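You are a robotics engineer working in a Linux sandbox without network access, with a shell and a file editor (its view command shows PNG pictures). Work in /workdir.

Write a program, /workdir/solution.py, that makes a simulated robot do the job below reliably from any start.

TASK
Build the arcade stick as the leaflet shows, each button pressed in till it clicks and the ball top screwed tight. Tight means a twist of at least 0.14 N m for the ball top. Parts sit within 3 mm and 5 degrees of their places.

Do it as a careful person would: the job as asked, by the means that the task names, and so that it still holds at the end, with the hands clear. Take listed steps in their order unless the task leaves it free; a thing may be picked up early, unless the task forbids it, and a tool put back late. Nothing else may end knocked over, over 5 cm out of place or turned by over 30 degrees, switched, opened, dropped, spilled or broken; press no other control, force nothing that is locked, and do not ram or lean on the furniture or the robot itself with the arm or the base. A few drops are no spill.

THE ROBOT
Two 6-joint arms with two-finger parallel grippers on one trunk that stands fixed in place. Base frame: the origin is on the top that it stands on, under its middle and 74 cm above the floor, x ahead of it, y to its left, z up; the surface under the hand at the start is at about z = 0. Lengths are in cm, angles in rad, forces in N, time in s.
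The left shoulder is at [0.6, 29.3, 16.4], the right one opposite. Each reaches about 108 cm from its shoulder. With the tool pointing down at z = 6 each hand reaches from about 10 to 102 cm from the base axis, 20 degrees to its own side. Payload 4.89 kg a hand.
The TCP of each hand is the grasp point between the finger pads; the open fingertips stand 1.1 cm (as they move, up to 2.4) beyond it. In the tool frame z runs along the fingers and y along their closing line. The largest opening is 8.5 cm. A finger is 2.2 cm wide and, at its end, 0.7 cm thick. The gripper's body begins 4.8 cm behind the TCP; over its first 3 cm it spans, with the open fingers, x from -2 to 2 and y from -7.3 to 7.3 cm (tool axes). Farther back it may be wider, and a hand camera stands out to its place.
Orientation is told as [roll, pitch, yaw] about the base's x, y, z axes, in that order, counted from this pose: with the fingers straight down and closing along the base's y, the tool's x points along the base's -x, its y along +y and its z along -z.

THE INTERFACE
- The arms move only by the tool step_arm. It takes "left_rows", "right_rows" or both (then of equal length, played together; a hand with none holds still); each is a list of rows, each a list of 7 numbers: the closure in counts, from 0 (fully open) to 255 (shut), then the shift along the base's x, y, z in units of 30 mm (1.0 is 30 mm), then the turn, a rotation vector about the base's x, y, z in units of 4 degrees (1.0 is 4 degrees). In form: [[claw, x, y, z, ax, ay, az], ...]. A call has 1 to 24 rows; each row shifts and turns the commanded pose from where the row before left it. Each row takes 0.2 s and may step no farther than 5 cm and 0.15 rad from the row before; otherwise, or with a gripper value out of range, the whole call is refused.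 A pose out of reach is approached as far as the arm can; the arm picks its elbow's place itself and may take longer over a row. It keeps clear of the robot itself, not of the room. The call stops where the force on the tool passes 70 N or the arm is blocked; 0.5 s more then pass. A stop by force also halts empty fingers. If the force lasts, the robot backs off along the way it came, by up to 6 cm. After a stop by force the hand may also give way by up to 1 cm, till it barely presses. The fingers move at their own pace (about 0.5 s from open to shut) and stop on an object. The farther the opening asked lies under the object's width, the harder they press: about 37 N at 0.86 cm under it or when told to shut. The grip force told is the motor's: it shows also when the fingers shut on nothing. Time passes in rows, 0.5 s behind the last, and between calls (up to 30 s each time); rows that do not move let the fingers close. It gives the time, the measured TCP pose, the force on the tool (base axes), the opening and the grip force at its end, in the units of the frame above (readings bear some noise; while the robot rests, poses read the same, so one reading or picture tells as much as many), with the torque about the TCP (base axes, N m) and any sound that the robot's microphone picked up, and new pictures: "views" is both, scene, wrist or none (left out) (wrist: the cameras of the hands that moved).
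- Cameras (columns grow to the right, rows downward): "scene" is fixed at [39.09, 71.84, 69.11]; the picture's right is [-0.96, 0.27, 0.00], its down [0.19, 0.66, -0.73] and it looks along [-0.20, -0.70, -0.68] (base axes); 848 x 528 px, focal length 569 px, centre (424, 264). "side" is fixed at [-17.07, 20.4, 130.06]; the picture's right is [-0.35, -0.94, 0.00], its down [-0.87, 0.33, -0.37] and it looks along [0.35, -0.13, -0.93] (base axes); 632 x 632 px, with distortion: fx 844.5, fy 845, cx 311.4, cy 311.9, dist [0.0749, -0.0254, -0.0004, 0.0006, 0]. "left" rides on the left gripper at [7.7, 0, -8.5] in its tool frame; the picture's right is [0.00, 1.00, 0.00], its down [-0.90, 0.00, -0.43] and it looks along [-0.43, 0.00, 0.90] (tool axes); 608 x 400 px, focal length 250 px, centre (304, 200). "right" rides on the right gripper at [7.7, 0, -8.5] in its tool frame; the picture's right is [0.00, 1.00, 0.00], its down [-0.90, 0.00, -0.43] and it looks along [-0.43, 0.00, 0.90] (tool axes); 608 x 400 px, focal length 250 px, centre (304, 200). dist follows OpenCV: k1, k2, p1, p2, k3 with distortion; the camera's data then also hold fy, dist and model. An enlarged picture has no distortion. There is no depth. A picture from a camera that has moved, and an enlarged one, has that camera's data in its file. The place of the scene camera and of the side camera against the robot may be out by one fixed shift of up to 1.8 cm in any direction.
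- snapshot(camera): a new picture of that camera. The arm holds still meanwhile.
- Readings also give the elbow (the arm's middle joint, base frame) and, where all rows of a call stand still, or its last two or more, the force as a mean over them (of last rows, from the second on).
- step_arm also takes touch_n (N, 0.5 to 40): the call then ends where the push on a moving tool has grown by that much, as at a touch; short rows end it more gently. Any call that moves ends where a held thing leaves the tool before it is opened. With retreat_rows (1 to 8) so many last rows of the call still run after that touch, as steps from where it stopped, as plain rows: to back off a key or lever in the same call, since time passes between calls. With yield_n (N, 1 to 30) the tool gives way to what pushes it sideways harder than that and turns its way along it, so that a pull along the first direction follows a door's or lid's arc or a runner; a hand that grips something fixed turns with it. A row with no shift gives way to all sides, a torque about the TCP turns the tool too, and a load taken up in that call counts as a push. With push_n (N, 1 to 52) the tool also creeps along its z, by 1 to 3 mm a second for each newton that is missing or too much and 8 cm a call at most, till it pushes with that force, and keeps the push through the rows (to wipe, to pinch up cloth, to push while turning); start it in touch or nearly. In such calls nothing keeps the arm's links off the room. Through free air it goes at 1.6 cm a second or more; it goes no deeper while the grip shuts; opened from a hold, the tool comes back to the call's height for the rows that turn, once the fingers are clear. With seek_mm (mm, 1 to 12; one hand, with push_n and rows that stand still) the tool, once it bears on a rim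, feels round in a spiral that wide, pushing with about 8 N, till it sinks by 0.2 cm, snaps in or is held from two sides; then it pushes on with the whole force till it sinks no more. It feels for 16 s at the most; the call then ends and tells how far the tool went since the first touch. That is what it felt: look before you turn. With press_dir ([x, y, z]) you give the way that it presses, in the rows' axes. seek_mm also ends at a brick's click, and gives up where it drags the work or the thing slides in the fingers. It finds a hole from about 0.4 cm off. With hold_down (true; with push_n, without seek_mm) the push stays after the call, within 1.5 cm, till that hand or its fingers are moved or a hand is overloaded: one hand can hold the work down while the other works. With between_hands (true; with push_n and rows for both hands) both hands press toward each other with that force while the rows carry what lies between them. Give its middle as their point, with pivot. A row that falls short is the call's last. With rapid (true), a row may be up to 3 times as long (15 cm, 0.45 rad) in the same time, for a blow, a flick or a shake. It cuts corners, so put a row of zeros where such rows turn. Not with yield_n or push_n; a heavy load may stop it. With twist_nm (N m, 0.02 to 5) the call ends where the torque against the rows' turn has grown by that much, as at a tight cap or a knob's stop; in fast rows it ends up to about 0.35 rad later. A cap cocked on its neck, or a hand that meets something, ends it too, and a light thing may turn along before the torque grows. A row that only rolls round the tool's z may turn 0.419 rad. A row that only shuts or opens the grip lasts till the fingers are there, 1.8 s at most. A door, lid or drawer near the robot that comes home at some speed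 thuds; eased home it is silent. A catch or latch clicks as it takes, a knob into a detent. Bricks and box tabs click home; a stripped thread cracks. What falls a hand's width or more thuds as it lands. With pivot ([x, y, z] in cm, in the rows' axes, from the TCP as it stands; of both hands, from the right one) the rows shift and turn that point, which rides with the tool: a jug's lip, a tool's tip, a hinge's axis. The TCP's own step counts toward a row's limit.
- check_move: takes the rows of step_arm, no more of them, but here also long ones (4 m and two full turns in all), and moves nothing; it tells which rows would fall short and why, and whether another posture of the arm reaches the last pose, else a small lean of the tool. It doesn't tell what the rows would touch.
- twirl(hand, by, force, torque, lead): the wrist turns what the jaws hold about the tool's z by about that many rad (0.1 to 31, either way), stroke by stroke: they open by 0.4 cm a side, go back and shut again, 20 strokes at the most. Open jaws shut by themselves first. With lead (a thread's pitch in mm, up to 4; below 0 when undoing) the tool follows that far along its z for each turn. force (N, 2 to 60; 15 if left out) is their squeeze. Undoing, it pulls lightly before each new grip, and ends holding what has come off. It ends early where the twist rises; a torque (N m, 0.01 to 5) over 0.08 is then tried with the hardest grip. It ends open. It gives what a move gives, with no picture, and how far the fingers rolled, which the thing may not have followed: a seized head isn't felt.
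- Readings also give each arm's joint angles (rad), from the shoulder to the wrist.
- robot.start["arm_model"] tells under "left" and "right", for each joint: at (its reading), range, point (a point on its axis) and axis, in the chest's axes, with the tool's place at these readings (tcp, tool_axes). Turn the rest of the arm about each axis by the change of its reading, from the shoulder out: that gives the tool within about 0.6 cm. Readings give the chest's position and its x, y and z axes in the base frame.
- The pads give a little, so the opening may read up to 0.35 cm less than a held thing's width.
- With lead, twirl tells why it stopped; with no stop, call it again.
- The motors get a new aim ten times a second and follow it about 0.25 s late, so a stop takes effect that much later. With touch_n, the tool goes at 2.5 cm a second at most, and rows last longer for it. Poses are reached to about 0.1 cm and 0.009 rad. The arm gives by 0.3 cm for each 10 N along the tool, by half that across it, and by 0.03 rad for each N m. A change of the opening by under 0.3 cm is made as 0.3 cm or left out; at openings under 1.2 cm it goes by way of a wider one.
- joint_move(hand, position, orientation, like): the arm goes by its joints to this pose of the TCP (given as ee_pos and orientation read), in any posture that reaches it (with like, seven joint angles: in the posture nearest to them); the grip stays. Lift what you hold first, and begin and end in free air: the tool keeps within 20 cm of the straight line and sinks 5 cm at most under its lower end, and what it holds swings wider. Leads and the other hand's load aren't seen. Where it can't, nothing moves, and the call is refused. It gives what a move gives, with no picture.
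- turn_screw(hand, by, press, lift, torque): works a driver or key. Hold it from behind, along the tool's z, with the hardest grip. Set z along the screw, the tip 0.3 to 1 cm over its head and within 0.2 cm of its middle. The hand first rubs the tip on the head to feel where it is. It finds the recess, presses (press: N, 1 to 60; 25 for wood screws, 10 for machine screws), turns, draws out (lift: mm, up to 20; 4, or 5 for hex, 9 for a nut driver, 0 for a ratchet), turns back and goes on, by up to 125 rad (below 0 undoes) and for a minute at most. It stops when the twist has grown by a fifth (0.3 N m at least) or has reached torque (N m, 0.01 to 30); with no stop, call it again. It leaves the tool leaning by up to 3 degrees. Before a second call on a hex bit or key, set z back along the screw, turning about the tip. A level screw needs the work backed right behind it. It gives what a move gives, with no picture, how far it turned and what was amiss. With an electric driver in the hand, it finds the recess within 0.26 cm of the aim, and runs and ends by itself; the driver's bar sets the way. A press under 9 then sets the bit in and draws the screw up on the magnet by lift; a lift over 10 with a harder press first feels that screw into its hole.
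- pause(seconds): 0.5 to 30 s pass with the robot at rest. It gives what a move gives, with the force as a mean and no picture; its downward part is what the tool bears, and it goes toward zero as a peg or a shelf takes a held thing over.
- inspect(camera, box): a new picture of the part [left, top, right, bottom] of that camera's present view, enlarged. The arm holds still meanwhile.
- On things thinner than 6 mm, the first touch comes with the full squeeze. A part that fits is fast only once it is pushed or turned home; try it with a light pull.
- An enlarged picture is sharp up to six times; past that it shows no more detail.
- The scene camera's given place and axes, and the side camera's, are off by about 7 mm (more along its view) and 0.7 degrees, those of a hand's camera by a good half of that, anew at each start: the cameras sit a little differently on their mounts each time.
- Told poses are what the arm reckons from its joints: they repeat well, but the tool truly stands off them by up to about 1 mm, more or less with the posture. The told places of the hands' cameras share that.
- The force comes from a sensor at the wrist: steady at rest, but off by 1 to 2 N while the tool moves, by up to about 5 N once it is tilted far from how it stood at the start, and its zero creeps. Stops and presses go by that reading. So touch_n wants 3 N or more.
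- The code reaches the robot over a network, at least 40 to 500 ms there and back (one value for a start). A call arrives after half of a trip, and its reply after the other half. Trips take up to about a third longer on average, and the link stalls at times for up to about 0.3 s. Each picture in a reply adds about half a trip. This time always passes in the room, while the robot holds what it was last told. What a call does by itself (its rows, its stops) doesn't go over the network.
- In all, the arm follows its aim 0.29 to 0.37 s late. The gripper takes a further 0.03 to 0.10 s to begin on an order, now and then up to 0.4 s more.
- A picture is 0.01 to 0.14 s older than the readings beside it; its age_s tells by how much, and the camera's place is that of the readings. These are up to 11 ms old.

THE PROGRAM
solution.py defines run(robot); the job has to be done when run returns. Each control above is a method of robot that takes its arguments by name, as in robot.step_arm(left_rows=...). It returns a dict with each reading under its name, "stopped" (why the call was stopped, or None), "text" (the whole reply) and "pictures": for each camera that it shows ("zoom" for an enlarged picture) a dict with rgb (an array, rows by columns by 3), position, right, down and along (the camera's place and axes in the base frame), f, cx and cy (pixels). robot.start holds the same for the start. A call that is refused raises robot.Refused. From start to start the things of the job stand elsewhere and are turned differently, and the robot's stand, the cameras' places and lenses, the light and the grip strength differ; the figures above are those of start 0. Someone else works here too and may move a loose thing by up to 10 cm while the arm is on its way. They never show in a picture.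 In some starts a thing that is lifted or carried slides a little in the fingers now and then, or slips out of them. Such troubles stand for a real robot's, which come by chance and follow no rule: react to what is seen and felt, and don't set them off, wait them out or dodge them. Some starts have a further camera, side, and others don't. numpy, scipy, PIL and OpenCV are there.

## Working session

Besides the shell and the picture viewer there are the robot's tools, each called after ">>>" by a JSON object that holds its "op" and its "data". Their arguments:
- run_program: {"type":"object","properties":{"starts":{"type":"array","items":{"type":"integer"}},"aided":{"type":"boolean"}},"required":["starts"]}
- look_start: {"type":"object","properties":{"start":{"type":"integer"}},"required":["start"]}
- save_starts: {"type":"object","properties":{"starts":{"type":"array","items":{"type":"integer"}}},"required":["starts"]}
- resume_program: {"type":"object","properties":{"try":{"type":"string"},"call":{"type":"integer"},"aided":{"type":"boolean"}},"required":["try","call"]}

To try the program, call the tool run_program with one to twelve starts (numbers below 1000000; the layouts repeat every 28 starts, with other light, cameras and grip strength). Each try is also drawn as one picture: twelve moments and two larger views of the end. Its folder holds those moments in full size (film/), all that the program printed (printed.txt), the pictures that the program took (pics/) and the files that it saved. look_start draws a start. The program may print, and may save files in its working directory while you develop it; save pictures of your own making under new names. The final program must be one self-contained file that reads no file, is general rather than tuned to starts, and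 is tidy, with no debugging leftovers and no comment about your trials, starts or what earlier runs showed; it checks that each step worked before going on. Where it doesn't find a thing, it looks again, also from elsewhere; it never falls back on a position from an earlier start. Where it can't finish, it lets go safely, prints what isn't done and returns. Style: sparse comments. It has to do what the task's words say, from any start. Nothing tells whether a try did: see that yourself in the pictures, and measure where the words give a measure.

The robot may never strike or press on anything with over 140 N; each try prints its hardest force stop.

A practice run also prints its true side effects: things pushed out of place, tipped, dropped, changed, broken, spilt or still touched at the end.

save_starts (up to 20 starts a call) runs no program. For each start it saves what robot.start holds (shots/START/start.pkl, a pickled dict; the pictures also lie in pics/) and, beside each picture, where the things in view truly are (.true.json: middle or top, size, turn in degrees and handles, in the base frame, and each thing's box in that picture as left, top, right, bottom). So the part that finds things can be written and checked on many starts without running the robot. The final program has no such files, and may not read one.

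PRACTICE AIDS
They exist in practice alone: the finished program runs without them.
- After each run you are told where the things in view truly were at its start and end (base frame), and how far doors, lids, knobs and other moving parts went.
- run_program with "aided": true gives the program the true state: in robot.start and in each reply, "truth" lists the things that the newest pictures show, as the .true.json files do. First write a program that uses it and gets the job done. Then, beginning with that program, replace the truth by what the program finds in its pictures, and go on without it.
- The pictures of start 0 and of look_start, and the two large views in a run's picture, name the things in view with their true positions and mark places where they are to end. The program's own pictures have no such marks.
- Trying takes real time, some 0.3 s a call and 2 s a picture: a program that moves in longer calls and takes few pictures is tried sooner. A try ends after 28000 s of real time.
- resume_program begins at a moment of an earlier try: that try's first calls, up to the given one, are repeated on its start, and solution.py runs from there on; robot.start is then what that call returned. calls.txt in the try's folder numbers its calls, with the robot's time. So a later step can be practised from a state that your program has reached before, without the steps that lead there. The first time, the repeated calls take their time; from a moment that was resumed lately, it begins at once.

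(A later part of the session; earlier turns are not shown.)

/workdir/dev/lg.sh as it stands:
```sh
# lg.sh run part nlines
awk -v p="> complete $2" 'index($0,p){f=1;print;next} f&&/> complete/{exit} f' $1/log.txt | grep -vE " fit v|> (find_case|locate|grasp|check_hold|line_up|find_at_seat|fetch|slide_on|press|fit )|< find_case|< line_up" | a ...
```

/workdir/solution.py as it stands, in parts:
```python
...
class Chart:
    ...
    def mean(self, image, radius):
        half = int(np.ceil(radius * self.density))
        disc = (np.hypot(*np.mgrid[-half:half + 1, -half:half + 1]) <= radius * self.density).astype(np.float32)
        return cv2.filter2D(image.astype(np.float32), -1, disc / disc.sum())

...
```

>>> {"op": "run_program", "data": {"starts": [46,47,48,49,50,51,52,53,54,55,56,57], "aided": true}}

```text
start 46: the program ran to its end; ended at 680 s after 411 calls; force stops 0; side effects: none; picture: runs/019_start46/film.png
truly, at the start (base frame, cm): arcade stick case middle [23.2, 5.7, 4.3], turned 25.0 degrees; shaft sleeve middle [27.2, 40.1, 1.6], turned 99.0 degrees; dust washer middle [25.0, 32.8, 1.7], turned -90.0 degrees; large red button middle [30.6, -19.0, 1.9], turned -90.0 degrees; large yellow button middle [30.6, -24.6, 1.9], turned -90.0 degrees; large green button middle [23.0, -13.0, 1.9], turned 90.0 degrees; large blue button middle [24.8, -24.6, 1.9], turned -90.0 degrees; large orange button middle [24.8, -19.0, 1.9], turned -90.0 degrees; large purple button middle [30.6, -13.4, 1.9], turned -90.0 degrees; small white button middle [31.0, 30.0, 1.9], turned -90.0 degrees; small teal button middle [31.3, 38.0, 1.9], turned -11.0 degrees; ball top middle [25.0, 27.6, 2.3], turned -90.0 degrees; arcade stick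 leaflet middle [53.8, 17.8, 13.3], turned -87.0 degrees; button tray middle [28.0, -19.0, 1.5], turned -90.0 degrees; lever tray middle [28.0, 33.0, 1.5], turned -90.0 degrees; orange t-shirt middle [29.8, -43.0, 3.0], its own corners (two of the hem, then the upper outer ends) [[22.1, -41.0, 0.2], [28.8, -45.9, 0.5], [28.6, -51.6, 0.1], [24.3, -34.1, 0.1]], the middle of its top edge [39.6, -45.5, 0.9], 18% lying open
truly, at the end (base frame, cm): arcade stick case middle [23.1, 5.5, 4.3], turned 26.0 degrees; shaft sleeve middle [16.4, 1.7, 6.4], turned 102.0 degrees; dust washer middle [16.3, 1.8, 5.3], turned -135.0 degrees; large red button middle [23.5, 6.6, 4.6], turned -124.0 degrees; large yellow button middle [26.2, 9.3, 4.6], turned -89.0 degrees; large green button middle [29.6, 10.7, 4.6], turned 91.0 degrees; large blue button middle [24.8, 2.9, 4.6], turned -124.0 degrees; large orange button middle [27.5, 5.6, 4.6], turned -87.0 degrees; large purple button middle [31.0, 7.0, 4.6], turned -89.0 degrees; small white button middle [19.3, 10.2, 4.6], turned -89.0 degrees; small teal button middle [22.4, 11.6, 4.6], turned -9.0 degrees; ball top middle [16.4, 1.6, 9.3], turned -52.0 degrees; button tray middle [28.0, -19.0, 1.5], turned -90.0 degrees; lever tray middle [28.0, 32.9, 1.5], turned -90.0 degrees; arcade stick leaflet middle [53.8, 17.8, 13.3], turned -87.0 degrees
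the ball top did not come tight
all parts are fitted and the ball top is tight

start 47: the program ran to its end; ended at 572 s after 378 calls; force stops 0; side effects: none; picture: runs/019_start47/film.png
truly, at the start (base frame, cm): arcade stick case middle [24.0, 4.4, 4.3], turned 13.0 degrees; shaft sleeve middle [26.2, 40.5, 1.6], turned 16.0 degrees; dust washer middle [25.7, 32.6, 1.7], turned -80.0 degrees; large red button middle [30.6, -19.0, 1.9], turned -90.0 degrees; large yellow button middle [30.6, -24.6, 1.9], turned -90.0 degrees; large green button middle [23.3, -13.0, 1.9], turned 89.0 degrees; large blue button middle [24.8, -24.6, 1.9], turned -90.0 degrees; large orange button middle [24.8, -19.0, 1.9], turned -90.0 degrees; large purple button middle [30.6, -13.4, 1.9], turned -90.0 degrees; small white button middle [32.1, 30.9, 1.9], turned -80.0 degrees; small teal button middle [31.5, 39.7, 1.9], turned 71.0 degrees; ball top middle [26.7, 27.5, 2.3], turned -80.0 degrees; arcade stick leaflet middle [52.6, 3.6, 13.3], turned -82.0 degrees; button tray middle [28.0, -19.0, 1.5], turned -90.0 degrees; lever tray middle [28.6, 33.3, 1.5], turned -80.0 degrees; orange t-shirt middle [29.8, -43.0, 3.0], its own corners (two of the hem, then the upper outer ends) [[22.1, -41.0, 0.2], [28.8, -45.9, 0.5], [28.6, -51.6, 0.1], [24.3, -34.1, 0.1]], the middle of its top edge [39.6, -45.5, 0.9], 18% lying open
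truly, at the end (base frame, cm): arcade stick case middle [23.9, 4.3, 4.3], turned 13.0 degrees; shaft sleeve middle [16.5, 2.0, 6.4], turned 23.0 degrees; dust washer middle [16.4, 1.9, 5.3], turned -45.0 degrees; large red button middle [24.5, 5.3, 4.6], turned -54.0 degrees; large yellow button middle [27.7, 7.3, 4.6], turned -89.0 degrees; large green button middle [31.4, 8.0, 4.6], turned 91.0 degrees; large blue button middle [25.0, 1.4, 4.6], turned -120.0 degrees; large orange button middle [28.2, 3.4, 4.6], turned -92.0 degrees; large purple button middle [31.9, 4.1, 4.6], turned -90.0 degrees; small white button middle [21.2, 9.7, 4.6], turned -91.0 degrees; small teal button middle [24.5, 10.4, 4.6], turned 80.0 degrees; ball top middle [16.5, 1.9, 9.3], turned -32.0 degrees; button tray middle [28.0, -19.0, 1.5], turned -90.0 degrees; arcade stick leaflet middle [52.6, 3.6, 13.3], turned -82.0 degrees; lever tray middle [28.6, 33.4, 1.5], turned -80.0 degrees
the small white button slipped out of the fingers
the small teal button is not where it was
all parts are fitted and the ball top is tight

start 48: the program ran to its end; ended at 761 s after 447 calls; force stops 0; side effects: none; picture: runs/019_start48/film.png
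truly, at the start (base frame, cm): arcade stick case middle [25.8, 5.9, 4.3], turned 163.0 degrees; shaft sleeve middle [21.9, 39.4, 1.6], turned -157.0 degrees; dust washer middle [25.0, 32.8, 1.7], turned -90.0 degrees; large red button middle [30.6, -19.0, 1.9], turned -90.0 degrees; large yellow button middle [30.6, -24.6, 1.9], turned -90.0 degrees; large green button middle [24.8, -13.4, 1.9], turned -90.0 degrees; large blue button middle [24.8, -24.6, 1.9], turned -90.0 degrees; large orange button middle [24.8, -19.0, 1.9], turned -90.0 degrees; large purple button middle [30.6, -13.4, 1.9], turned -90.0 degrees; small white button middle [31.0, 30.0, 1.9], turned -90.0 degrees; small teal button middle [32.1, 39.4, 1.9], turned -139.0 degrees; ball top middle [25.0, 27.6, 2.3], turned -90.0 degrees; arcade stick leaflet middle [54.3, 7.3, 13.3], turned -83.0 degrees; lever tray middle [28.0, 33.0, 1.5], turned -90.0 degrees; button tray middle [28.0, -19.0, 1.5], turned -90.0 degrees; orange t-shirt middle [29.8, -43.0, 3.0], its own corners (two of the hem, then the upper outer ends) [[22.1, -41.0, 0.2], [28.8, -45.9, 0.5], [28.6, -51.6, 0.1], [24.3, -34.1, 0.1]], the middle of its top edge [39.6, -45.5, 0.9], 18% lying open
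truly, at the end (base frame, cm): arcade stick case middle [25.8, 5.7, 4.3], turned 162.0 degrees; shaft sleeve middle [33.4, 3.9, 6.4], turned 163.0 degrees; dust washer middle [33.4, 3.8, 5.3], turned -137.0 degrees; large red button middle [24.8, 5.2, 4.6], turned -125.0 degrees; large yellow button middle [21.0, 5.2, 4.6], turned -87.0 degrees; large green button middle [17.5, 6.5, 4.6], turned -130.0 degrees; large blue button middle [26.4, 8.8, 4.6], turned -127.0 degrees; large orange button middle [22.6, 8.8, 4.6], turned -87.0 degrees; large purple button middle [19.1, 10.1, 4.6], turned -78.0 degrees; small white button middle [25.3, -0.2, 4.6], turned -89.0 degrees; small teal button middle [22.1, 0.8, 4.6], turned -140.0 degrees; ball top middle [33.4, 3.9, 9.3], turned -53.0 degrees; arcade stick leaflet middle [54.3, 7.3, 13.3], turned -83.0 degrees; button tray middle [28.0, -19.0, 1.5], turned -90.0 degrees; lever tray middle [28.0, 33.0, 1.5], turned -90.0 degrees
the ball top did not come tight
the ball top did not come tight
all parts are fitted and the ball top is tight

start 49: the program ran to its end; ended at 590 s after 391 calls; force stops 0; side effects: none; picture: runs/019_start49/film.png
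truly, at the start (base frame, cm): arcade stick case middle [23.7, -3.3, 4.3], turned 163.0 degrees; shaft sleeve middle [28.9, 32.7, 1.2], turned 0.0 degrees; dust washer middle [25.0, 22.8, 1.7], turned -90.0 degrees; large red button middle [30.6, -29.0, 1.9], turned -90.0 degrees; large yellow button middle [30.6, -34.6, 1.9], turned -90.0 degrees; large green button middle [24.8, -23.4, 1.9], turned -90.0 degrees; large blue button middle [24.8, -34.6, 1.9], turned -90.0 degrees; large orange button middle [23.9, -29.1, 1.9], turned 52.0 degrees; large purple button middle [30.6, -23.4, 1.9], turned -90.0 degrees; small white button middle [31.0, 20.0, 1.9], turned -90.0 degrees; small teal button middle [32.6, 28.2, 1.9], turned -4.0 degrees; ball top middle [25.0, 17.6, 2.3], turned -90.0 degrees; orange t-shirt middle [29.9, -53.0, 3.0], its own corners (two of the hem, then the upper outer ends) [[22.1, -50.9, 0.2], [28.8, -55.9, 0.5], [28.6, -61.5, 0.1], [24.3, -44.1, 0.1]], the middle of its top edge [39.6, -55.5, 0.9], 18% lying open; game board middle [58.0, 13.0, 58.6], turned -90.0 degrees; button tray middle [28.0, -29.0, 1.5], turned -90.0 degrees; heat sink middle [58.0, 15.0, 58.5], turned -90.0 degrees
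truly, at the end (base frame, cm): arcade stick case middle [23.7, -3.4, 4.3], turned 162.0 degrees; shaft sleeve middle [31.3, -5.1, 6.4], turned 0.0 degrees; dust washer middle [31.3, -5.1, 5.3], turned -136.0 degrees; large red button middle [22.7, -3.9, 4.6], turned -125.0 degrees; large yellow button middle [18.9, -4.0, 4.6], turned -89.0 degrees; large green button middle [15.4, -2.7, 4.6], turned -112.0 degrees; large blue button middle [24.2, -0.3, 4.6], turned -135.0 degrees; large orange button middle [20.5, -0.4, 4.6], turned 30.0 degrees; large purple button middle [17.0, 0.9, 4.6], turned -91.0 degrees; small white button middle [23.3, -9.4, 4.6], turned -91.0 degrees; small teal button middle [20.0, -8.3, 4.6], turned -21.0 degrees; ball top middle [31.3, -5.2, 9.3], turned -174.0 degrees; arcade stick leaflet middle [54.2, -7.7, 13.3], turned -100.0 degrees; button tray middle [28.0, -29.0, 1.5], turned -90.0 degrees; lever tray middle [28.0, 23.0, 1.5], turned -90.0 degrees; game board middle [58.0, 13.0, 58.6], turned -90.0 degrees
all parts are fitted and the ball top is tight

start 50: the program ran to its end; ended at 444 s after 405 calls; force stops 0; side effects: none; picture: runs/019_start50/film.png
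truly, at the start (base frame, cm): arcade stick case middle [25.1, 8.3, 4.3], turned -97.0 degrees; shaft sleeve middle [23.3, 39.7, 1.6], turned 138.0 degrees; dust washer middle [25.0, 32.8, 1.7], turned -90.0 degrees; large red button middle [30.6, -19.0, 1.9], turned -90.0 degrees; large yellow button middle [30.6, -24.6, 1.9], turned -90.0 degrees; large green button middle [24.8, -13.4, 1.9], turned -90.0 degrees; large blue button middle [24.8, -24.6, 1.9], turned -90.0 degrees; large orange button middle [23.7, -19.8, 1.9], turned -179.0 degrees; large purple button middle [30.6, -13.4, 1.9], turned -90.0 degrees; small white button middle [31.0, 30.0, 1.9], turned -90.0 degrees; small teal button middle [30.4, 40.0, 1.9], turned -161.0 degrees; ball top middle [25.0, 27.6, 2.3], turned -90.0 degrees; arcade stick leaflet middle [52.7, -3.1, 13.3], turned -93.0 degrees; button tray middle [28.0, -19.0, 1.5], turned -90.0 degrees; lever tray middle [28.0, 33.0, 1.5], turned -90.0 degrees; orange t-shirt middle [29.8, -43.0, 3.0], its own corners (two of the hem, then the upper outer ends) [[22.1, -41.0, 0.2], [28.8, -45.9, 0.5], [28.6, -51.6, 0.1], [24.3, -34.1, 0.1]], the middle of its top edge [39.6, -45.5, 0.9], 18% lying open
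truly, at the end (base frame, cm): arcade stick case middle [25.1, 8.3, 4.3], turned -97.0 degrees; shaft sleeve middle [23.3, 39.7, 1.6], turned 138.0 degrees; dust washer middle [25.0, 32.8, 1.7], turned -90.0 degrees; large red button middle [25.8, 7.4, 4.6], turned -124.0 degrees; large yellow button middle [26.5, 3.6, 4.6], turned -94.0 degrees; large green button middle [25.8, 0.0, 4.6], turned -91.0 degrees; large blue button middle [21.9, 8.3, 4.6], turned -54.0 degrees; large orange button middle [22.7, 4.6, 4.6], turned -180.0 degrees; large purple button middle [22.0, 0.9, 4.6], turned -90.0 degrees; small white button middle [31.0, 8.9, 4.6], turned -97.0 degrees; small teal button middle [30.6, 5.5, 4.6], turned -166.0 degrees; ball top middle [25.0, 27.6, 2.3], turned -90.0 degrees; button tray middle [28.0, -19.0, 1.5], turned -90.0 degrees; arcade stick leaflet middle [52.7, -3.1, 13.3], turned -93.0 degrees; orange t-shirt middle [29.8, -43.0, 3.0], its own corners (two of the hem, then the upper outer ends) [[22.1, -41.0, 0.2], [28.8, -45.9, 0.5], [28.6, -51.6, 0.1], [24.3, -34.1, 0.1]], the middle of its top edge [39.6, -45.5, 0.9], 18% lying open
the shaft sleeve is out of reach
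the shaft sleeve is out of reach
the shaft sleeve is not where it was
the shaft sleeve is not where it was
the shaft sleeve is out of reach
the shaft sleeve is not where it was
the shaft sleeve is not where it was
the shaft sleeve is out of reach
gave up on the shaft sleeve
not done: shaft sleeve, dust washer, ball top

start 51: the program ran to its end; ended at 385 s after 327 calls; force stops 0; side effects: none; picture: runs/019_start51/film.png
truly, at the start (base frame, cm): arcade stick case middle [22.9, 7.1, 4.3], turned -47.0 degrees; shaft sleeve middle [25.9, 38.3, 1.6], turned -88.0 degrees; dust washer middle [26.1, 32.9, 1.7], turned -88.0 degrees; large red button middle [30.6, -19.0, 1.9], turned -90.0 degrees; large yellow button middle [30.6, -24.6, 1.9], turned -90.0 degrees; large green button middle [24.8, -13.4, 1.9], turned -90.0 degrees; large blue button middle [24.8, -24.6, 1.9], turned -90.0 degrees; large orange button middle [23.3, -19.6, 1.9], turned -69.0 degrees; large purple button middle [30.6, -13.4, 1.9], turned -90.0 degrees; small white button middle [32.2, 30.3, 1.9], turned -88.0 degrees; small teal button middle [32.6, 38.5, 1.9], turned 88.0 degrees; ball top middle [26.3, 27.7, 2.3], turned -88.0 degrees; arcade stick leaflet middle [50.0, 12.1, 13.3], turned -89.0 degrees; game board middle [58.0, 23.0, 58.6], turned -90.0 degrees; button tray middle [28.0, -19.0, 1.5], turned -90.0 degrees; lever tray middle [29.1, 33.2, 1.5], turned -88.0 degrees
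truly, at the end (base frame, cm): arcade stick case middle [18.1, 7.7, 4.3], turned -46.0 degrees; shaft sleeve middle [12.2, 13.0, 6.4], turned -89.0 degrees; dust washer middle [26.1, 32.9, 1.7], turned -88.0 degrees; large red button middle [19.2, 7.6, 4.6], turned -124.0 degrees; large yellow button middle [22.5, 5.9, 4.6], turned -90.0 degrees; large green button middle [25.0, 3.0, 4.6], turned -90.0 degrees; large blue button middle [16.1, 5.3, 4.6], turned -67.0 degrees; large orange button middle [19.4, 3.5, 4.6], turned -69.0 degrees; large purple button middle [21.8, 0.6, 4.6], turned -91.0 degrees; small white button middle [21.3, 12.7, 4.6], turned -91.0 degrees; small teal button middle [23.7, 10.2, 4.6], turned 89.0 degrees; ball top middle [26.3, 27.7, 2.3], turned -88.0 degrees; lever tray middle [29.1, 33.2, 1.5], turned -88.0 degrees; arcade stick leaflet middle [50.0, 12.1, 13.3], turned -89.0 degrees; button tray middle [28.0, -19.0, 1.5], turned -90.0 degrees
the shaft sleeve does not sit in its place
the shaft sleeve does not sit in its place
the shaft sleeve does not sit in its place
the shaft sleeve does not sit in its place
the shaft sleeve does not sit in its place
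the shaft sleeve does not sit in its place
the shaft sleeve does not sit in its place
the shaft sleeve does not sit in its place
gave up on the shaft sleeve
not done: shaft sleeve, dust washer, ball top

start 52: the program ran to its end; ended at 410 s after 361 calls; force stops 0; side effects: none; picture: runs/019_start52/film.png
truly, at the start (base frame, cm): arcade stick case middle [30.9, -8.9, 4.3], turned -96.0 degrees; shaft sleeve middle [25.5, 23.5, 1.6], turned -170.0 degrees; dust washer middle [25.0, 16.6, 1.7], turned -83.0 degrees; large red button middle [30.6, -34.0, 1.9], turned -90.0 degrees; large yellow button middle [30.6, -39.6, 1.9], turned -90.0 degrees; large green button middle [24.8, -28.4, 1.9], turned -90.0 degrees; large blue button middle [24.8, -39.6, 1.9], turned -90.0 degrees; large orange button middle [24.8, -34.0, 1.9], turned -90.0 degrees; large purple button middle [30.6, -28.4, 1.9], turned -90.0 degrees; small white button middle [31.3, 14.5, 1.9], turned -83.0 degrees; small teal button middle [30.6, 20.4, 1.9], turned -83.0 degrees; ball top middle [25.6, 11.4, 2.3], turned -83.0 degrees; game board middle [58.0, 8.0, 58.6], turned -90.0 degrees; orange t-shirt middle [29.9, -58.0, 3.0], its own corners (two of the hem, then the upper outer ends) [[22.1, -55.9, 0.2], [28.8, -60.9, 0.5], [28.6, -66.5, 0.1], [24.3, -49.1, 0.1]], the middle of its top edge [39.6, -60.5, 0.9], 18% lying open; arcade stick leaflet middle [54.1, -12.3, 13.3], turned -87.0 degrees; button tray middle [28.0, -34.0, 1.5], turned -90.0 degrees
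truly, at the end (base frame, cm): arcade stick case middle [30.9, -8.9, 4.3], turned -96.0 degrees; shaft sleeve middle [31.1, -1.1, 6.4], turned -167.0 degrees; dust washer middle [25.0, 16.6, 1.7], turned -83.0 degrees; large red button middle [31.6, -9.8, 4.6], turned -120.0 degrees; large yellow button middle [32.4, -13.5, 4.6], turned -92.0 degrees; large green button middle [31.8, -17.2, 4.6], turned -124.0 degrees; large blue button middle [27.8, -9.0, 4.6], turned -127.0 degrees; large orange button middle [28.6, -12.7, 4.6], turned -91.0 degrees; large purple button middle [28.0, -16.3, 4.6], turned -90.0 degrees; small white button middle [36.8, -8.2, 4.6], turned -86.0 degrees; small teal button middle [36.4, -11.6, 4.6], turned -84.0 degrees; ball top middle [25.6, 11.4, 2.3], turned -83.0 degrees; arcade stick leaflet middle [54.1, -12.3, 13.3], turned -87.0 degrees; lever tray middle [27.9, 17.1, 1.5], turned -83.0 degrees; game board middle [58.0, 8.0, 58.6], turned -90.0 degrees; button tray middle [28.0, -34.0, 1.5], turned -90.0 degrees
the small teal button does not sit in its place
the grip missed the large blue button
the shaft sleeve does not sit in its place
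the shaft sleeve does not sit in its place
the shaft sleeve does not sit in its place
the shaft sleeve does not sit in its place
the shaft sleeve does not sit in its place
the shaft sleeve does not sit in its place
the shaft sleeve does not sit in its place
the shaft sleeve does not sit in its place
gave up on the shaft sleeve
not done: shaft sleeve, dust washer, ball top

start 53: the program ran to its end; ended at 721 s after 408 calls; force stops 0; side effects: none; picture: runs/019_start53/film.png
truly, at the start (base frame, cm): arcade stick case middle [25.4, 5.3, 4.3], turned -95.0 degrees; shaft sleeve middle [22.5, 43.0, 1.2], turned -64.0 degrees; dust washer middle [26.0, 32.0, 1.7], turned -88.0 degrees; large red button middle [30.6, -19.0, 1.9], turned -90.0 degrees; large yellow button middle [30.6, -24.6, 1.9], turned -90.0 degrees; large green button middle [24.8, -13.4, 1.9], turned -90.0 degrees; large blue button middle [24.8, -24.6, 1.9], turned -90.0 degrees; large orange button middle [24.8, -19.0, 1.9], turned -90.0 degrees; large purple button middle [30.6, -13.4, 1.9], turned -90.0 degrees; small white button middle [32.1, 29.4, 1.9], turned -88.0 degrees; small teal button middle [32.6, 39.5, 1.9], turned 54.0 degrees; ball top middle [26.2, 26.8, 2.3], turned -88.0 degrees; arcade stick leaflet middle [49.6, 12.0, 13.3], turned -91.0 degrees; button tray middle [28.0, -19.0, 1.5], turned -90.0 degrees; lever tray middle [28.9, 32.3, 1.5], turned -88.0 degrees; orange t-shirt middle [29.8, -43.0, 3.0], its own corners (two of the hem, then the upper outer ends) [[22.1, -41.0, 0.2], [28.8, -45.9, 0.5], [28.6, -51.6, 0.1], [24.3, -34.1, 0.1]], the middle of its top edge [39.6, -45.5, 0.9], 18% lying open
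truly, at the end (base frame, cm): arcade stick case middle [25.3, 5.4, 4.3], turned -94.0 degrees; shaft sleeve middle [25.3, 13.2, 6.4], turned -38.0 degrees; dust washer middle [25.3, 13.2, 5.3], turned -133.0 degrees; large red button middle [26.0, 4.5, 4.6], turned -123.0 degrees; large yellow button middle [26.9, 0.8, 4.6], turned -90.0 degrees; large green button middle [26.4, -2.9, 4.6], turned -121.0 degrees; large blue button middle [22.2, 5.2, 4.6], turned -121.0 degrees; large orange button middle [23.1, 1.5, 4.6], turned -90.0 degrees; large purple button middle [22.6, -2.2, 4.6], turned -90.0 degrees; small white button middle [31.2, 6.3, 4.6], turned -89.0 degrees; small teal button middle [30.9, 2.9, 4.6], turned 53.0 degrees; ball top middle [25.3, 13.2, 9.3], turned -44.0 degrees; arcade stick leaflet middle [49.6, 12.0, 13.3], turned -91.0 degrees; lever tray middle [28.9, 32.3, 1.5], turned -88.0 degrees; button tray middle [28.0, -19.0, 1.5], turned -90.0 degrees
the ball top did not come tight
all parts are fitted and the ball top is tight

start 54: the program ran to its end; ended at 787 s after 489 calls; force stops 0; side effects: none; picture: runs/019_start54/film.png
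truly, at the start (base frame, cm): arcade stick case middle [25.8, -7.2, 4.3], turned -85.0 degrees; shaft sleeve middle [28.3, 27.8, 1.2], turned -128.0 degrees; dust washer middle [25.0, 17.8, 1.7], turned -90.0 degrees; large red button middle [30.6, -34.0, 1.9], turned -90.0 degrees; large yellow button middle [30.6, -39.6, 1.9], turned -90.0 degrees; large green button middle [22.8, -28.7, 1.9], turned -164.0 degrees; large blue button middle [24.8, -39.6, 1.9], turned -90.0 degrees; large orange button middle [24.8, -34.0, 1.9], turned -90.0 degrees; large purple button middle [30.6, -28.4, 1.9], turned -90.0 degrees; small white button middle [31.0, 15.0, 1.9], turned -90.0 degrees; small teal button middle [31.0, 21.0, 1.9], turned -90.0 degrees; ball top middle [25.0, 12.6, 2.3], turned -90.0 degrees; game board middle [58.0, 8.0, 58.6], turned -90.0 degrees; arcade stick leaflet middle [49.0, -18.9, 13.3], turned -95.0 degrees; button tray middle [28.0, -34.0, 1.5], turned -90.0 degrees; orange t-shirt middle [29.9, -58.0, 3.0], its own corners (two of the hem, then the upper outer ends) [[22.1, -55.9, 0.2], [28.8, -60.9, 0.5], [28.6, -66.5, 0.1], [24.3, -49.1, 0.1]], the middle of its top edge [39.6, -60.5, 0.9], 18% lying open
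truly, at the end (base frame, cm): arcade stick case middle [25.6, -7.0, 4.3], turned -85.0 degrees; shaft sleeve middle [24.3, 0.7, 6.4], turned -121.0 degrees; dust washer middle [24.4, 0.7, 5.3], turned -44.0 degrees; large red button middle [26.5, -7.7, 4.6], turned -136.0 degrees; large yellow button middle [28.0, -11.2, 4.6], turned -89.0 degrees; large green button middle [28.2, -14.9, 4.6], turned -155.0 degrees; large blue button middle [22.6, -7.7, 4.6], turned -54.0 degrees; large orange button middle [24.1, -11.2, 4.6], turned -90.0 degrees; large purple button middle [24.3, -14.9, 4.6], turned -85.0 degrees; small white button middle [31.3, -5.1, 4.6], turned -89.0 degrees; small teal button middle [31.6, -8.5, 4.6], turned -82.0 degrees; ball top middle [24.3, 0.7, 9.3], turned -58.0 degrees; lever tray middle [28.0, 18.0, 1.5], turned -90.0 degrees; arcade stick leaflet middle [49.0, -18.9, 13.3], turned -95.0 degrees; button tray middle [28.0, -34.0, 1.5], turned -90.0 degrees
the shaft sleeve does not sit in its place
the ball top did not come tight
the ball top did not come tight
all parts are fitted and the ball top is tight

start 55: the program ran to its end; ended at 820 s after 578 calls; force stops 0; side effects: none; picture: runs/019_start55/film.png
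truly, at the start (base frame, cm): arcade stick case middle [28.5, -4.0, 4.3], turned -82.0 degrees; shaft sleeve middle [22.8, 28.1, 1.6], turned -163.0 degrees; dust washer middle [25.0, 22.8, 1.7], turned -90.0 degrees; large red button middle [30.9, -28.6, 1.9], turned -90.0 degrees; large yellow button middle [30.9, -34.2, 1.9], turned -90.0 degrees; large green button middle [25.1, -23.0, 1.9], turned -90.0 degrees; large blue button middle [25.1, -34.2, 1.9], turned -90.0 degrees; large orange button middle [25.1, -28.6, 1.9], turned -90.0 degrees; large purple button middle [30.9, -23.0, 1.9], turned -90.0 degrees; small white button middle [31.0, 20.0, 1.9], turned -90.0 degrees; small teal button middle [31.0, 26.0, 1.9], turned -90.0 degrees; ball top middle [25.0, 17.6, 2.3], turned -90.0 degrees; button tray middle [28.3, -28.6, 1.5], turned -90.0 degrees; arcade stick leaflet middle [52.6, -3.4, 13.3], turned -92.0 degrees; orange t-shirt middle [29.9, -53.0, 3.0], its own corners (two of the hem, then the upper outer ends) [[22.1, -50.9, 0.2], [28.8, -55.9, 0.5], [28.6, -61.5, 0.1], [24.3, -44.1, 0.1]], the middle of its top edge [39.6, -55.5, 0.9], 18% lying open; lever tray middle [28.0, 23.0, 1.5], turned -90.0 degrees
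truly, at the end (base frame, cm): arcade stick case middle [28.3, -4.0, 4.3], turned -81.0 degrees; shaft sleeve middle [26.5, 3.6, 6.4], turned -157.0 degrees; dust washer middle [26.6, 3.6, 5.3], turned -148.0 degrees; large red button middle [29.2, -4.7, 4.6], turned -134.0 degrees; large yellow button middle [31.0, -8.0, 4.6], turned -89.0 degrees; large green button middle [31.3, -11.7, 4.6], turned -125.0 degrees; large blue button middle [25.3, -4.9, 4.6], turned -134.0 degrees; large orange button middle [27.1, -8.2, 4.6], turned -83.0 degrees; large purple button middle [27.4, -11.9, 4.6], turned -89.0 degrees; small white button middle [33.9, -1.7, 4.6], turned -85.0 degrees; small teal button middle [34.4, -5.1, 4.6], turned -89.0 degrees; ball top middle [26.6, 3.6, 9.3], turned -47.0 degrees; arcade stick leaflet middle [52.6, -3.4, 13.3], turned -92.0 degrees; lever tray middle [28.0, 23.0, 1.5], turned -90.0 degrees; button tray middle [28.3, -28.6, 1.5], turned -90.0 degrees
the small teal button does not sit in its place
the small teal button does not sit in its place
the ball top did not come tight
the ball top did not come tight
the ball top did not come tight
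all parts are fitted and the ball top is tight

start 56: the program ran to its end; ended at 395 s after 310 calls; force stops 0; side effects: none; picture: runs/019_start56/film.png
truly, at the start (base frame, cm): arcade stick case middle [26.9, 6.9, 4.3], turned -91.0 degrees; shaft sleeve middle [28.7, 40.6, 1.6], turned -168.0 degrees; dust washer middle [25.0, 32.8, 1.7], turned -90.0 degrees; large red button middle [31.4, -19.0, 1.9], turned -88.0 degrees; large yellow button middle [31.5, -24.6, 1.9], turned -88.0 degrees; large green button middle [25.4, -13.5, 1.9], turned -88.0 degrees; large blue button middle [25.7, -24.7, 1.9], turned -88.0 degrees; large orange button middle [25.6, -19.1, 1.9], turned -88.0 degrees; large purple button middle [31.2, -13.4, 1.9], turned -88.0 degrees; small white button middle [31.0, 30.0, 1.9], turned -90.0 degrees; small teal button middle [23.3, 37.9, 1.9], turned -88.0 degrees; ball top middle [25.0, 27.6, 2.3], turned -90.0 degrees; arcade stick leaflet middle [52.7, 15.5, 13.3], turned -86.0 degrees; button tray middle [28.8, -19.0, 1.5], turned -88.0 degrees; lever tray middle [28.0, 33.0, 1.5], turned -90.0 degrees; orange t-shirt middle [29.8, -43.0, 3.0], its own corners (two of the hem, then the upper outer ends) [[22.1, -41.0, 0.2], [28.8, -45.9, 0.5], [28.6, -51.6, 0.1], [24.3, -34.1, 0.1]], the middle of its top edge [39.6, -45.5, 0.9], 18% lying open
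truly, at the end (base frame, cm): arcade stick case middle [26.9, 6.9, 4.3], turned -91.0 degrees; shaft sleeve middle [26.4, 14.6, 6.4], turned -164.0 degrees; dust washer middle [25.0, 32.8, 1.7], turned -90.0 degrees; large red button middle [27.7, 6.0, 4.6], turned -122.0 degrees; large yellow button middle [28.9, 2.4, 4.6], turned -89.0 degrees; large green button middle [28.6, -1.3, 4.6], turned -122.0 degrees; large blue button middle [23.8, 6.5, 4.6], turned -53.0 degrees; large orange button middle [25.0, 2.9, 4.6], turned -90.0 degrees; large purple button middle [24.7, -0.8, 4.6], turned -89.0 degrees; small white button middle [32.8, 8.2, 4.6], turned -90.0 degrees; small teal button middle [32.7, 4.8, 4.6], turned -95.0 degrees; ball top middle [25.0, 27.6, 2.3], turned -90.0 degrees; arcade stick leaflet middle [52.7, 15.5, 13.3], turned -86.0 degrees; lever tray middle [28.0, 33.0, 1.5], turned -90.0 degrees; button tray middle [28.8, -19.0, 1.5], turned -88.0 degrees
the shaft sleeve does not sit in its place
the shaft sleeve does not sit in its place
the shaft sleeve does not sit in its place
the shaft sleeve does not sit in its place
the shaft sleeve does not sit in its place
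the shaft sleeve does not sit in its place
the shaft sleeve does not sit in its place
the shaft sleeve does not sit in its place
gave up on the shaft sleeve
not done: shaft sleeve, dust washer, ball top

start 57: the program ran to its end; ended at 645 s after 400 calls; force stops 0; side effects: none; picture: runs/019_start57/film.png
truly, at the start (base frame, cm): arcade stick case middle [23.8, 3.9, 4.3], turned -2.0 degrees; shaft sleeve middle [22.6, 38.7, 1.6], turned 28.0 degrees; dust washer middle [25.0, 32.8, 1.7], turned -90.0 degrees; large red button middle [30.4, -19.0, 1.9], turned -91.0 degrees; large yellow button middle [30.3, -24.6, 1.9], turned -91.0 degrees; large green button middle [24.6, -13.3, 1.9], turned -91.0 degrees; large blue button middle [24.5, -24.5, 1.9], turned -91.0 degrees; large orange button middle [24.6, -18.9, 1.9], turned -91.0 degrees; large purple button middle [30.4, -13.4, 1.9], turned -91.0 degrees; small white button middle [31.0, 30.0, 1.9], turned -90.0 degrees; small teal button middle [29.3, 39.4, 1.9], turned 109.0 degrees; ball top middle [25.0, 27.6, 2.3], turned -90.0 degrees; arcade stick leaflet middle [53.6, 0.9, 13.3], turned -76.0 degrees; button tray middle [27.8, -19.0, 1.5], turned -91.0 degrees; lever tray middle [28.0, 33.0, 1.5], turned -90.0 degrees; orange t-shirt middle [29.8, -43.0, 3.0], its own corners (two of the hem, then the upper outer ends) [[22.1, -41.0, 0.2], [28.8, -45.9, 0.5], [28.6, -51.6, 0.1], [24.3, -34.1, 0.1]], the middle of its top edge [39.6, -45.5, 0.9], 18% lying open
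truly, at the end (base frame, cm): arcade stick case middle [23.5, 3.7, 4.3], turned -1.0 degrees; shaft sleeve middle [15.7, 3.2, 6.4], turned 8.0 degrees; dust washer middle [15.7, 3.1, 5.3], turned -134.0 degrees; large red button middle [24.4, 4.4, 4.6], turned -123.0 degrees; large yellow button middle [28.0, 5.6, 4.6], turned -87.0 degrees; large green button middle [31.7, 5.4, 4.6], turned -133.0 degrees; large blue button middle [23.9, 0.5, 4.6], turned -123.0 degrees; large orange button middle [27.5, 1.7, 4.6], turned -88.0 degrees; large purple button middle [31.2, 1.5, 4.6], turned -91.0 degrees; small white button middle [22.2, 9.5, 4.6], turned -94.0 degrees; small teal button middle [25.6, 9.4, 4.6], turned 109.0 degrees; ball top middle [15.7, 3.1, 9.3], turned -52.0 degrees; button tray middle [27.8, -19.0, 1.5], turned -91.0 degrees; lever tray middle [28.0, 33.0, 1.5], turned -90.0 degrees; arcade stick leaflet middle [53.6, 0.9, 13.3], turned -76.0 degrees
the ball top did not come tight
all parts are fitted and the ball top is tight
```

```bash
cd /workdir && W=150 sh dev/lg.sh runs/019_start55 "ball" 200 | grep -E "twirl|twist |SETB|at_seat" | sed 's/{.*}//' | cut -c1-130 | head -24; for r in 51 52 56 54; do grep -A3 "> find_at_seat shaft" runs/019_start$r/log.txt | head -4 | sed 's/  */ /g; s/ax\[[^]]*\] yaw[-0-9.]*//' | cut -c1-130; done;  grep -A3 "> find_at_seat small teal" runs/019_start55/log.txt | head -4 | sed 's/  */ /g; s/ax\[[^]]*\] yaw[-0-9.]*//' | cut -c1-130;  sh dev/lg.sh runs/019_start50 "shaft" 6;  sh dev/lg.sh runs/019_start47 "small white" 12 | grep -E "left the|heard|locate|SETB"
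```

```text
365 460 twirl  [26.71, 3.6, 10.93] F [0.3, 2.9, 0.3] w 5.04 g 0.0 ['fingers rolled
366 525 twirl  [26.59, 3.59, 10.68] F [0.2, 2.2, -0.5] w 5.04 g 0.0 ['fingers roll
367 583 twirl  [26.58, 3.64, 10.57] F [-0.2, 2.0, -0.3] w 5.04 g 0.2 ['fingers rol
371 587 twist 0.017
377 592 twist 0.140
382 597 twist 0.138
387 602 twist 0.140
392 606 twist 0.198
397 611 twist 0.178
402 616 twist 0.108
407 620 twist 0.160
412 625 twist 0.080
413 626 SETBACK the ball top did not come tight
418 632 < find_at_seat P([26.5 3.56 7.68] ax[-0.0, 0.0, 1.0] yaw0.0) TRUE [26.6, 3.6, 9.3] tilt 0 z[7.6, 10.9] yaw -41.0
426 651 twirl  [26.52, 3.59, 10.68] F [-0.9, 2.7, 0.2] w 5.13 g 0.1 ['fingers roll
430 655 twist 0.042
436 660 twist 0.168
441 665 twist 0.188
446 670 twist 0.193
451 674 twist 0.203
456 679 twist 0.185
461 684 twist 0.198
466 688 twist 0.178
471 693 twist 0.175
290 349 > find_at_seat shaft sleeve
291 349 fit v88 P([12.26 12.95 5.4 ] ) q0.83 n274 d [-0.12 0.03 0.2 ]
291 349 fit v88 P([12.17 12.95 5.64] ) q0.84 n274 d [-0.22 0.03 -0.36]
291 349 < find_at_seat P([12.17 12.95 5.64] ) TRUE [12.2, 13.0, 6.4] tilt 0 z[5.2, 7.6] yaw -89.0
324 379 > find_at_seat shaft sleeve
325 379 fit v100 P([31.1 -1.12 5.42] ) q0.82 n274 d [-0.13 -0.02 0.22]
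325 379 fit v100 P([31.03 -1.12 5.6 ] ) q0.87 n273 d [-0.2 -0.02 -0.4 ]
325 379 < find_at_seat P([31.03 -1.12 5.6 ] ) TRUE [31.1, -1.1, 6.4] tilt 0 z[5.2, 7.6] yaw -167.0
273 355 > find_at_seat shaft sleeve
274 355 fit v83 P([26.42 14.63 5.38] ) q0.82 n274 d [-0.09 -0.04 0.18]
274 355 fit v83 P([26.36 14.63 5.55] ) q0.86 n273 d [-0.16 -0.04 -0.45]
274 355 < find_at_seat P([26.36 14.63 5.55] ) TRUE [26.4, 14.6, 6.4] tilt 0 z[5.2, 7.6] yaw -164.0
308 383 > find_at_seat shaft sleeve
309 383 fit v83 P([24.48 0.46 5.36] ) q0.85 n273 d [-0.13 -0.01 0.16]
309 383 fit v83 P([24.39 0.46 5.59] ) q0.86 n273 d [-0.22 -0.01 -0.41]
309 383 < find_at_seat P([24.39 0.46 5.59] ) TRUE [24.6, 0.5, 6.4] tilt 0 z[5.2, 7.6] yaw -121.0
 87 96 > find_at_seat small teal button
 88 96 fit v35 P([34.45 -5.23 3.04] ) q0.81 n168 d [ 0.03 -0.01 0.04]
 88 96 fit v35 P([34.34 -5.23 3.33] ) q0.84 n223 d [-0.07 -0.02 -0.47]
 88 96 < find_at_seat P([34.34 -5.23 3.33] ) TRUE [34.5, -5.2, 4.6] tilt 0 z[3.0, 6.1] yaw -90.0
253 292 > complete shaft sleeve
260 295 < locate P([48.25 -1.37 1.25] ax[-0.845, -0.461, 0.271] yaw-153.2) TRUE [23.3, 39.7, 1.6] tilt 0 z[0.4, 2.8] yaw 138.0
266 309 > calibrate
277 323 < calibrate None [-0.05 -0.58 -0.11 -0.07 -0.18 0.15] P([25.08 8.21 5.2 ] ax[0.0, -0.0, 1.0] yaw-97.6) TRUE [25.1, 8.3, 4.3] tilt 0 z[0.0, 8.6] yaw -97.0
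277 323 SETBACK the shaft sleeve is out of reach
282 329 < find_at_seat None TRUE [23.3, 39.7, 1.6] tilt 0 z[0.4, 2.8] yaw 138.0
 39 35 < locate P([31.98 31.02 0.78] ax[-0.0, 0.0, 1.0] yaw0.0) TRUE [32.1, 30.9, 1.9] tilt 0 z[0.4, 3.5] yaw -80.0
 50 46 {} [27.46, 20.61, 14.05] F [0.7, 0.3, 0.0] w 1.52 g 0.1 ['heard: thud', 'the held thing left the tool']
 50 46 SETBACK the small white button slipped out of the fingers
 66 52 < locate P([30.31 27.26 0.7 ] ax[-0.0, -0.0, 1.0] yaw-0.0) TRUE [30.4, 27.2, 1.9] tilt 0 z[0.4, 3.5] yaw -89.0
```

```bash
cd /workdir && grep -h "twirl" runs/019_start{46,48,49,55}/log.txt | sed 's/.*w 5/w 5/' | cut -c1-260 | sed 's/[0-9.]* strokes*/N/' | awk '{k=$0; gsub(/[0-9.]+/,"",k); c[k]++; e[k]=$0} END{for(k in c) print c[k], e[k]}'; for r in 46 47 48 49 53 54 55 57; do echo $r $(grep -E "twist [-0-9]" runs/019_start$r/log.txt | head -9 | awk '{print $4}') "|" $(grep "< find_at_seat" runs/019_start$r/log.txt | grep "z\[7\.[0-9], 10" | awk '{print $NF}') "| g" $(grep "touch_n': 5.0" runs/019_start$r/log.txt | tail -1 | grep -o "g [0-9.]*"); done
cat > /tmp/x.py <<'E'
import numpy as np
def run(robot):
    def yaw():
        r=robot.snapshot(camera="right"); return [t["yaw"] for t in r["truth"] if t["name"] in("ball top","arcade stick case")]
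    def st(claw,az,n=1,**k):
        r=robot.step_arm(right_rows=[[claw,0,0,0,0,0,az]]*n,**k); return r
    print("start",yaw())
    for speed,n in ((-1,6),(-0.3,20),(-2,3)):
        z=np.mean([st(120,0)["right_torque"][2] for _ in range(4)])
        r=st(255,0); print("zero %.2f"%z,"g",r["right_gripper_force"],r["right_width"],r["right_torque"],r["right_force"])
        y0=r["right_orientation"][2]
        r=st(255,speed,n,twist_nm=0.3); print(speed,r["stopped"],r["right_torque"][2],"turned %.2f"%(r["right_orientation"][2]-y0),[st(255,0)["right_torque"][2] for _ in range(5)],yaw())
        st(120,0); st(120,(y0-r["right_orientation"][2])/0.0698/4,4)
E
cp /tmp/x.py solution.py
```

```text
10 w 5.13 g 0.1 ['fingers rolled: 0.0', 'strokes: 2', 'stopped: the twist at the wrist rose to the torque asked for']
8 w 5.04 g 0.0 ['fingers rolled: 15.708', 'strokes: 6']
46 0.070 0.195 0.057 0.170 0.222 0.212 0.185 0.207 0.208 | -49.0 -52.0 | g g 0.1
47 -0.020 0.078 0.255 | -32.0 | g g 21.5
48 -0.013 0.128 0.133 0.097 0.190 0.175 0.125 0.120 0.043 | -48.0 -52.0 -53.0 | g g 0.1
49 0.015 0.235 0.230 0.245 | -174.0 | g g 26.5
53 0.070 0.133 0.060 0.182 0.140 0.208 0.208 0.095 0.010 | -47.0 -44.0 | g g 0.2
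54 0.062 0.138 0.163 0.158 0.155 0.217 0.192 0.152 0.090 | -54.0 -58.0 -58.0 | g g 0.2
55 0.017 0.140 0.138 0.140 0.198 0.178 0.108 0.160 0.080 | -41.0 -43.0 -45.0 -47.0 | g g 0.1
57 0.063 0.048 0.138 0.180 0.178 0.205 0.255 0.268 0.158 | -52.0 -52.0 | g g 0.1
```

>>> {"op": "resume_program", "data": {"try": "019_start55", "call": 367, "aided": true}}

```text
start 55: the program ran to its end; ended at 624 s after 43 calls; force stops 0; side effects: none; picture: runs/020_start55/film.png
truly, at the start (base frame, cm): arcade stick case middle [28.5, -4.0, 4.3], turned -82.0 degrees; shaft sleeve middle [22.8, 28.1, 1.6], turned -163.0 degrees; dust washer middle [25.0, 22.8, 1.7], turned -90.0 degrees; large red button middle [30.9, -28.6, 1.9], turned -90.0 degrees; large yellow button middle [30.9, -34.2, 1.9], turned -90.0 degrees; large green button middle [25.1, -23.0, 1.9], turned -90.0 degrees; large blue button middle [25.1, -34.2, 1.9], turned -90.0 degrees; large orange button middle [25.1, -28.6, 1.9], turned -90.0 degrees; large purple button middle [30.9, -23.0, 1.9], turned -90.0 degrees; small white button middle [31.0, 20.0, 1.9], turned -90.0 degrees; small teal button middle [31.0, 26.0, 1.9], turned -90.0 degrees; ball top middle [25.0, 17.6, 2.3], turned -90.0 degrees; button tray middle [28.3, -28.6, 1.5], turned -90.0 degrees; arcade stick leaflet middle [52.6, -3.4, 13.3], turned -92.0 degrees; orange t-shirt middle [29.9, -53.0, 3.0], its own corners (two of the hem, then the upper outer ends) [[22.1, -50.9, 0.2], [28.8, -55.9, 0.5], [28.6, -61.5, 0.1], [24.3, -44.1, 0.1]], the middle of its top edge [39.6, -55.5, 0.9], 18% lying open; lever tray middle [28.0, 23.0, 1.5], turned -90.0 degrees
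truly, at the end (base frame, cm): arcade stick case middle [28.4, -4.0, 4.3], turned -81.0 degrees; shaft sleeve middle [26.6, 3.6, 6.4], turned -157.0 degrees; dust washer middle [26.6, 3.6, 5.3], turned -148.0 degrees; large red button middle [29.3, -4.7, 4.6], turned -134.0 degrees; large yellow button middle [31.0, -8.1, 4.6], turned -89.0 degrees; large green button middle [31.4, -11.8, 4.6], turned -125.0 degrees; large blue button middle [25.4, -4.9, 4.6], turned -134.0 degrees; large orange button middle [27.1, -8.2, 4.6], turned -83.0 degrees; large purple button middle [27.4, -11.9, 4.6], turned -89.0 degrees; small white button middle [33.9, -1.8, 4.6], turned -85.0 degrees; small teal button middle [34.4, -5.1, 4.6], turned -89.0 degrees; ball top middle [26.6, 3.6, 9.3], turned -36.0 degrees; lever tray middle [28.0, 23.0, 1.5], turned -90.0 degrees; arcade stick leaflet middle [52.6, -3.4, 13.3], turned -92.0 degrees; button tray middle [28.3, -28.6, 1.5], turned -90.0 degrees
start [-81.0, -36.0]
zero 0.01 g 23.8 3.36 [-0.28, -0.07, 0.02] [-0.4, 2.1, 0.4]
-1 stopped in row 2 (right hand): the torque grew by the amount asked; the commanded pose is now the measured one -0.34 turned -0.02 [-0.07, -0.1, -0.01, 0.06, -0.08] [-81.0, -36.0]
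zero 0.01 g 23.7 3.36 [-0.25, -0.33, 0.02] [-0.8, 2.3, 0.6]
-0.3 stopped in row 3 (right hand): the torque grew by the amount asked; the commanded pose is now the measured one -0.32 turned -0.02 [-0.17, -0.05, -0.1, 0.08, 0.05] [-81.0, -35.0]
zero 0.01 g 24.5 3.36 [-0.27, -0.13, 0.01] [-0.9, 2.1, -0.3]
-2 stopped in row 2 (right hand): the torque grew by the amount asked; the commanded pose is now the measured one -0.35 turned -0.03 [-0.17, -0.08, -0.06, -0.04, -0.04] [-81.0, -36.0]
```

```bash
cd /workdir && cat > solution.py <<'E'
import numpy as np
def run(robot):
    def yaw():
        r=robot.snapshot(camera="right"); return [t["yaw"] for t in r["truth"] if t["name"] in("ball top","arcade stick case")]
    def st(claw,az,n=1,**k):
        r=robot.step_arm(right_rows=[[claw,0,0,0,0,0,az]]*n,**k); return r
    def show(tag,r,k=4):
        print(tag,(r["stopped"] or "")[:18],"yaw %.3f"%r["right_orientation"][2],r["right_torque"][2],[st(255,0)["right_torque"][2] for _ in range(k)],yaw())
    show("grip",st(255,0),8)
    for i in range(4): show("-1",st(255,-1))
    show("-1x6",st(255,-1,6))
    st(120,0); st(120,2,5); show("grip",st(255,0))
    show("tw",st(255,-1,8,twist_nm=0.45))
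    st(120,0); st(120,2,2)
    r=robot.twirl(hand="right",by=3,force=15,torque=0.45); print(r["text"][-130:].replace("\n"," "),yaw())
E
```

```text
(no output)
```

>>> {"op": "resume_program", "data": {"try": "019_start55", "call": 367, "aided": true}}

```text
start 55: the program ran to its end; ended at 648 s after 58 calls; force stops 0; side effects: none; picture: runs/021_start55/film.png
truly, at the start (base frame, cm): arcade stick case middle [28.5, -4.0, 4.3], turned -82.0 degrees; shaft sleeve middle [22.8, 28.1, 1.6], turned -163.0 degrees; dust washer middle [25.0, 22.8, 1.7], turned -90.0 degrees; large red button middle [30.9, -28.6, 1.9], turned -90.0 degrees; large yellow button middle [30.9, -34.2, 1.9], turned -90.0 degrees; large green button middle [25.1, -23.0, 1.9], turned -90.0 degrees; large blue button middle [25.1, -34.2, 1.9], turned -90.0 degrees; large orange button middle [25.1, -28.6, 1.9], turned -90.0 degrees; large purple button middle [30.9, -23.0, 1.9], turned -90.0 degrees; small white button middle [31.0, 20.0, 1.9], turned -90.0 degrees; small teal button middle [31.0, 26.0, 1.9], turned -90.0 degrees; ball top middle [25.0, 17.6, 2.3], turned -90.0 degrees; button tray middle [28.3, -28.6, 1.5], turned -90.0 degrees; arcade stick leaflet middle [52.6, -3.4, 13.3], turned -92.0 degrees; orange t-shirt middle [29.9, -53.0, 3.0], its own corners (two of the hem, then the upper outer ends) [[22.1, -50.9, 0.2], [28.8, -55.9, 0.5], [28.6, -61.5, 0.1], [24.3, -44.1, 0.1]], the middle of its top edge [39.6, -55.5, 0.9], 18% lying open; lever tray middle [28.0, 23.0, 1.5], turned -90.0 degrees
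truly, at the end (base frame, cm): arcade stick case middle [28.4, -4.0, 4.3], turned -81.0 degrees; shaft sleeve middle [26.5, 3.6, 6.4], turned -157.0 degrees; dust washer middle [26.6, 3.6, 5.3], turned -148.0 degrees; large red button middle [29.3, -4.7, 4.6], turned -134.0 degrees; large yellow button middle [31.0, -8.1, 4.6], turned -89.0 degrees; large green button middle [31.3, -11.7, 4.6], turned -125.0 degrees; large blue button middle [25.3, -4.9, 4.6], turned -134.0 degrees; large orange button middle [27.1, -8.3, 4.6], turned -83.0 degrees; large purple button middle [27.4, -11.9, 4.6], turned -89.0 degrees; small white button middle [33.9, -1.8, 4.6], turned -85.0 degrees; small teal button middle [34.4, -5.1, 4.6], turned -89.0 degrees; ball top middle [26.6, 3.6, 9.3], turned -42.0 degrees; lever tray middle [28.0, 23.0, 1.5], turned -90.0 degrees; arcade stick leaflet middle [52.6, -3.4, 13.3], turned -92.0 degrees; button tray middle [28.3, -28.6, 1.5], turned -90.0 degrees
grip  yaw 0.943 -0.06 [-0.03, 0.08, -0.03, -0.07, 0.03, 0.09, -0.08, -0.01] [-81.0, -36.0]
-1  yaw 0.885 0.41 [0.17, 0.09, 0.2, 0.03] [-81.0, -37.0]
-1  yaw 0.817 0.49 [0.31, 0.26, 0.21, 0.05] [-81.0, -39.0]
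-1  yaw 0.745 0.47 [0.26, 0.1, 0.03, 0.04] [-81.0, -40.0]
-1  yaw 0.675 0.44 [0.28, 0.24, 0.25, 0.22] [-81.0, -41.0]
-1x6  yaw 0.255 0.47 [0.27, 0.22, 0.19, 0.17] [-81.0, -42.0]
grip  yaw 0.937 -0.12 [-0.03, -0.06, 0.03, 0.07] [-81.0, -42.0]
tw stopped in row 4 ( yaw 0.752 -0.28 [-0.16, -0.09, -0.05, -0.03] [-81.0, -42.0]
], [0.0, 1.0, 0.0], [0.0, 0.0, 1.0]] fingers rolled: 0.262 strokes: 2 stopped: the twist at the wrist rose to the torque asked for [-81.0, -42.0]
```

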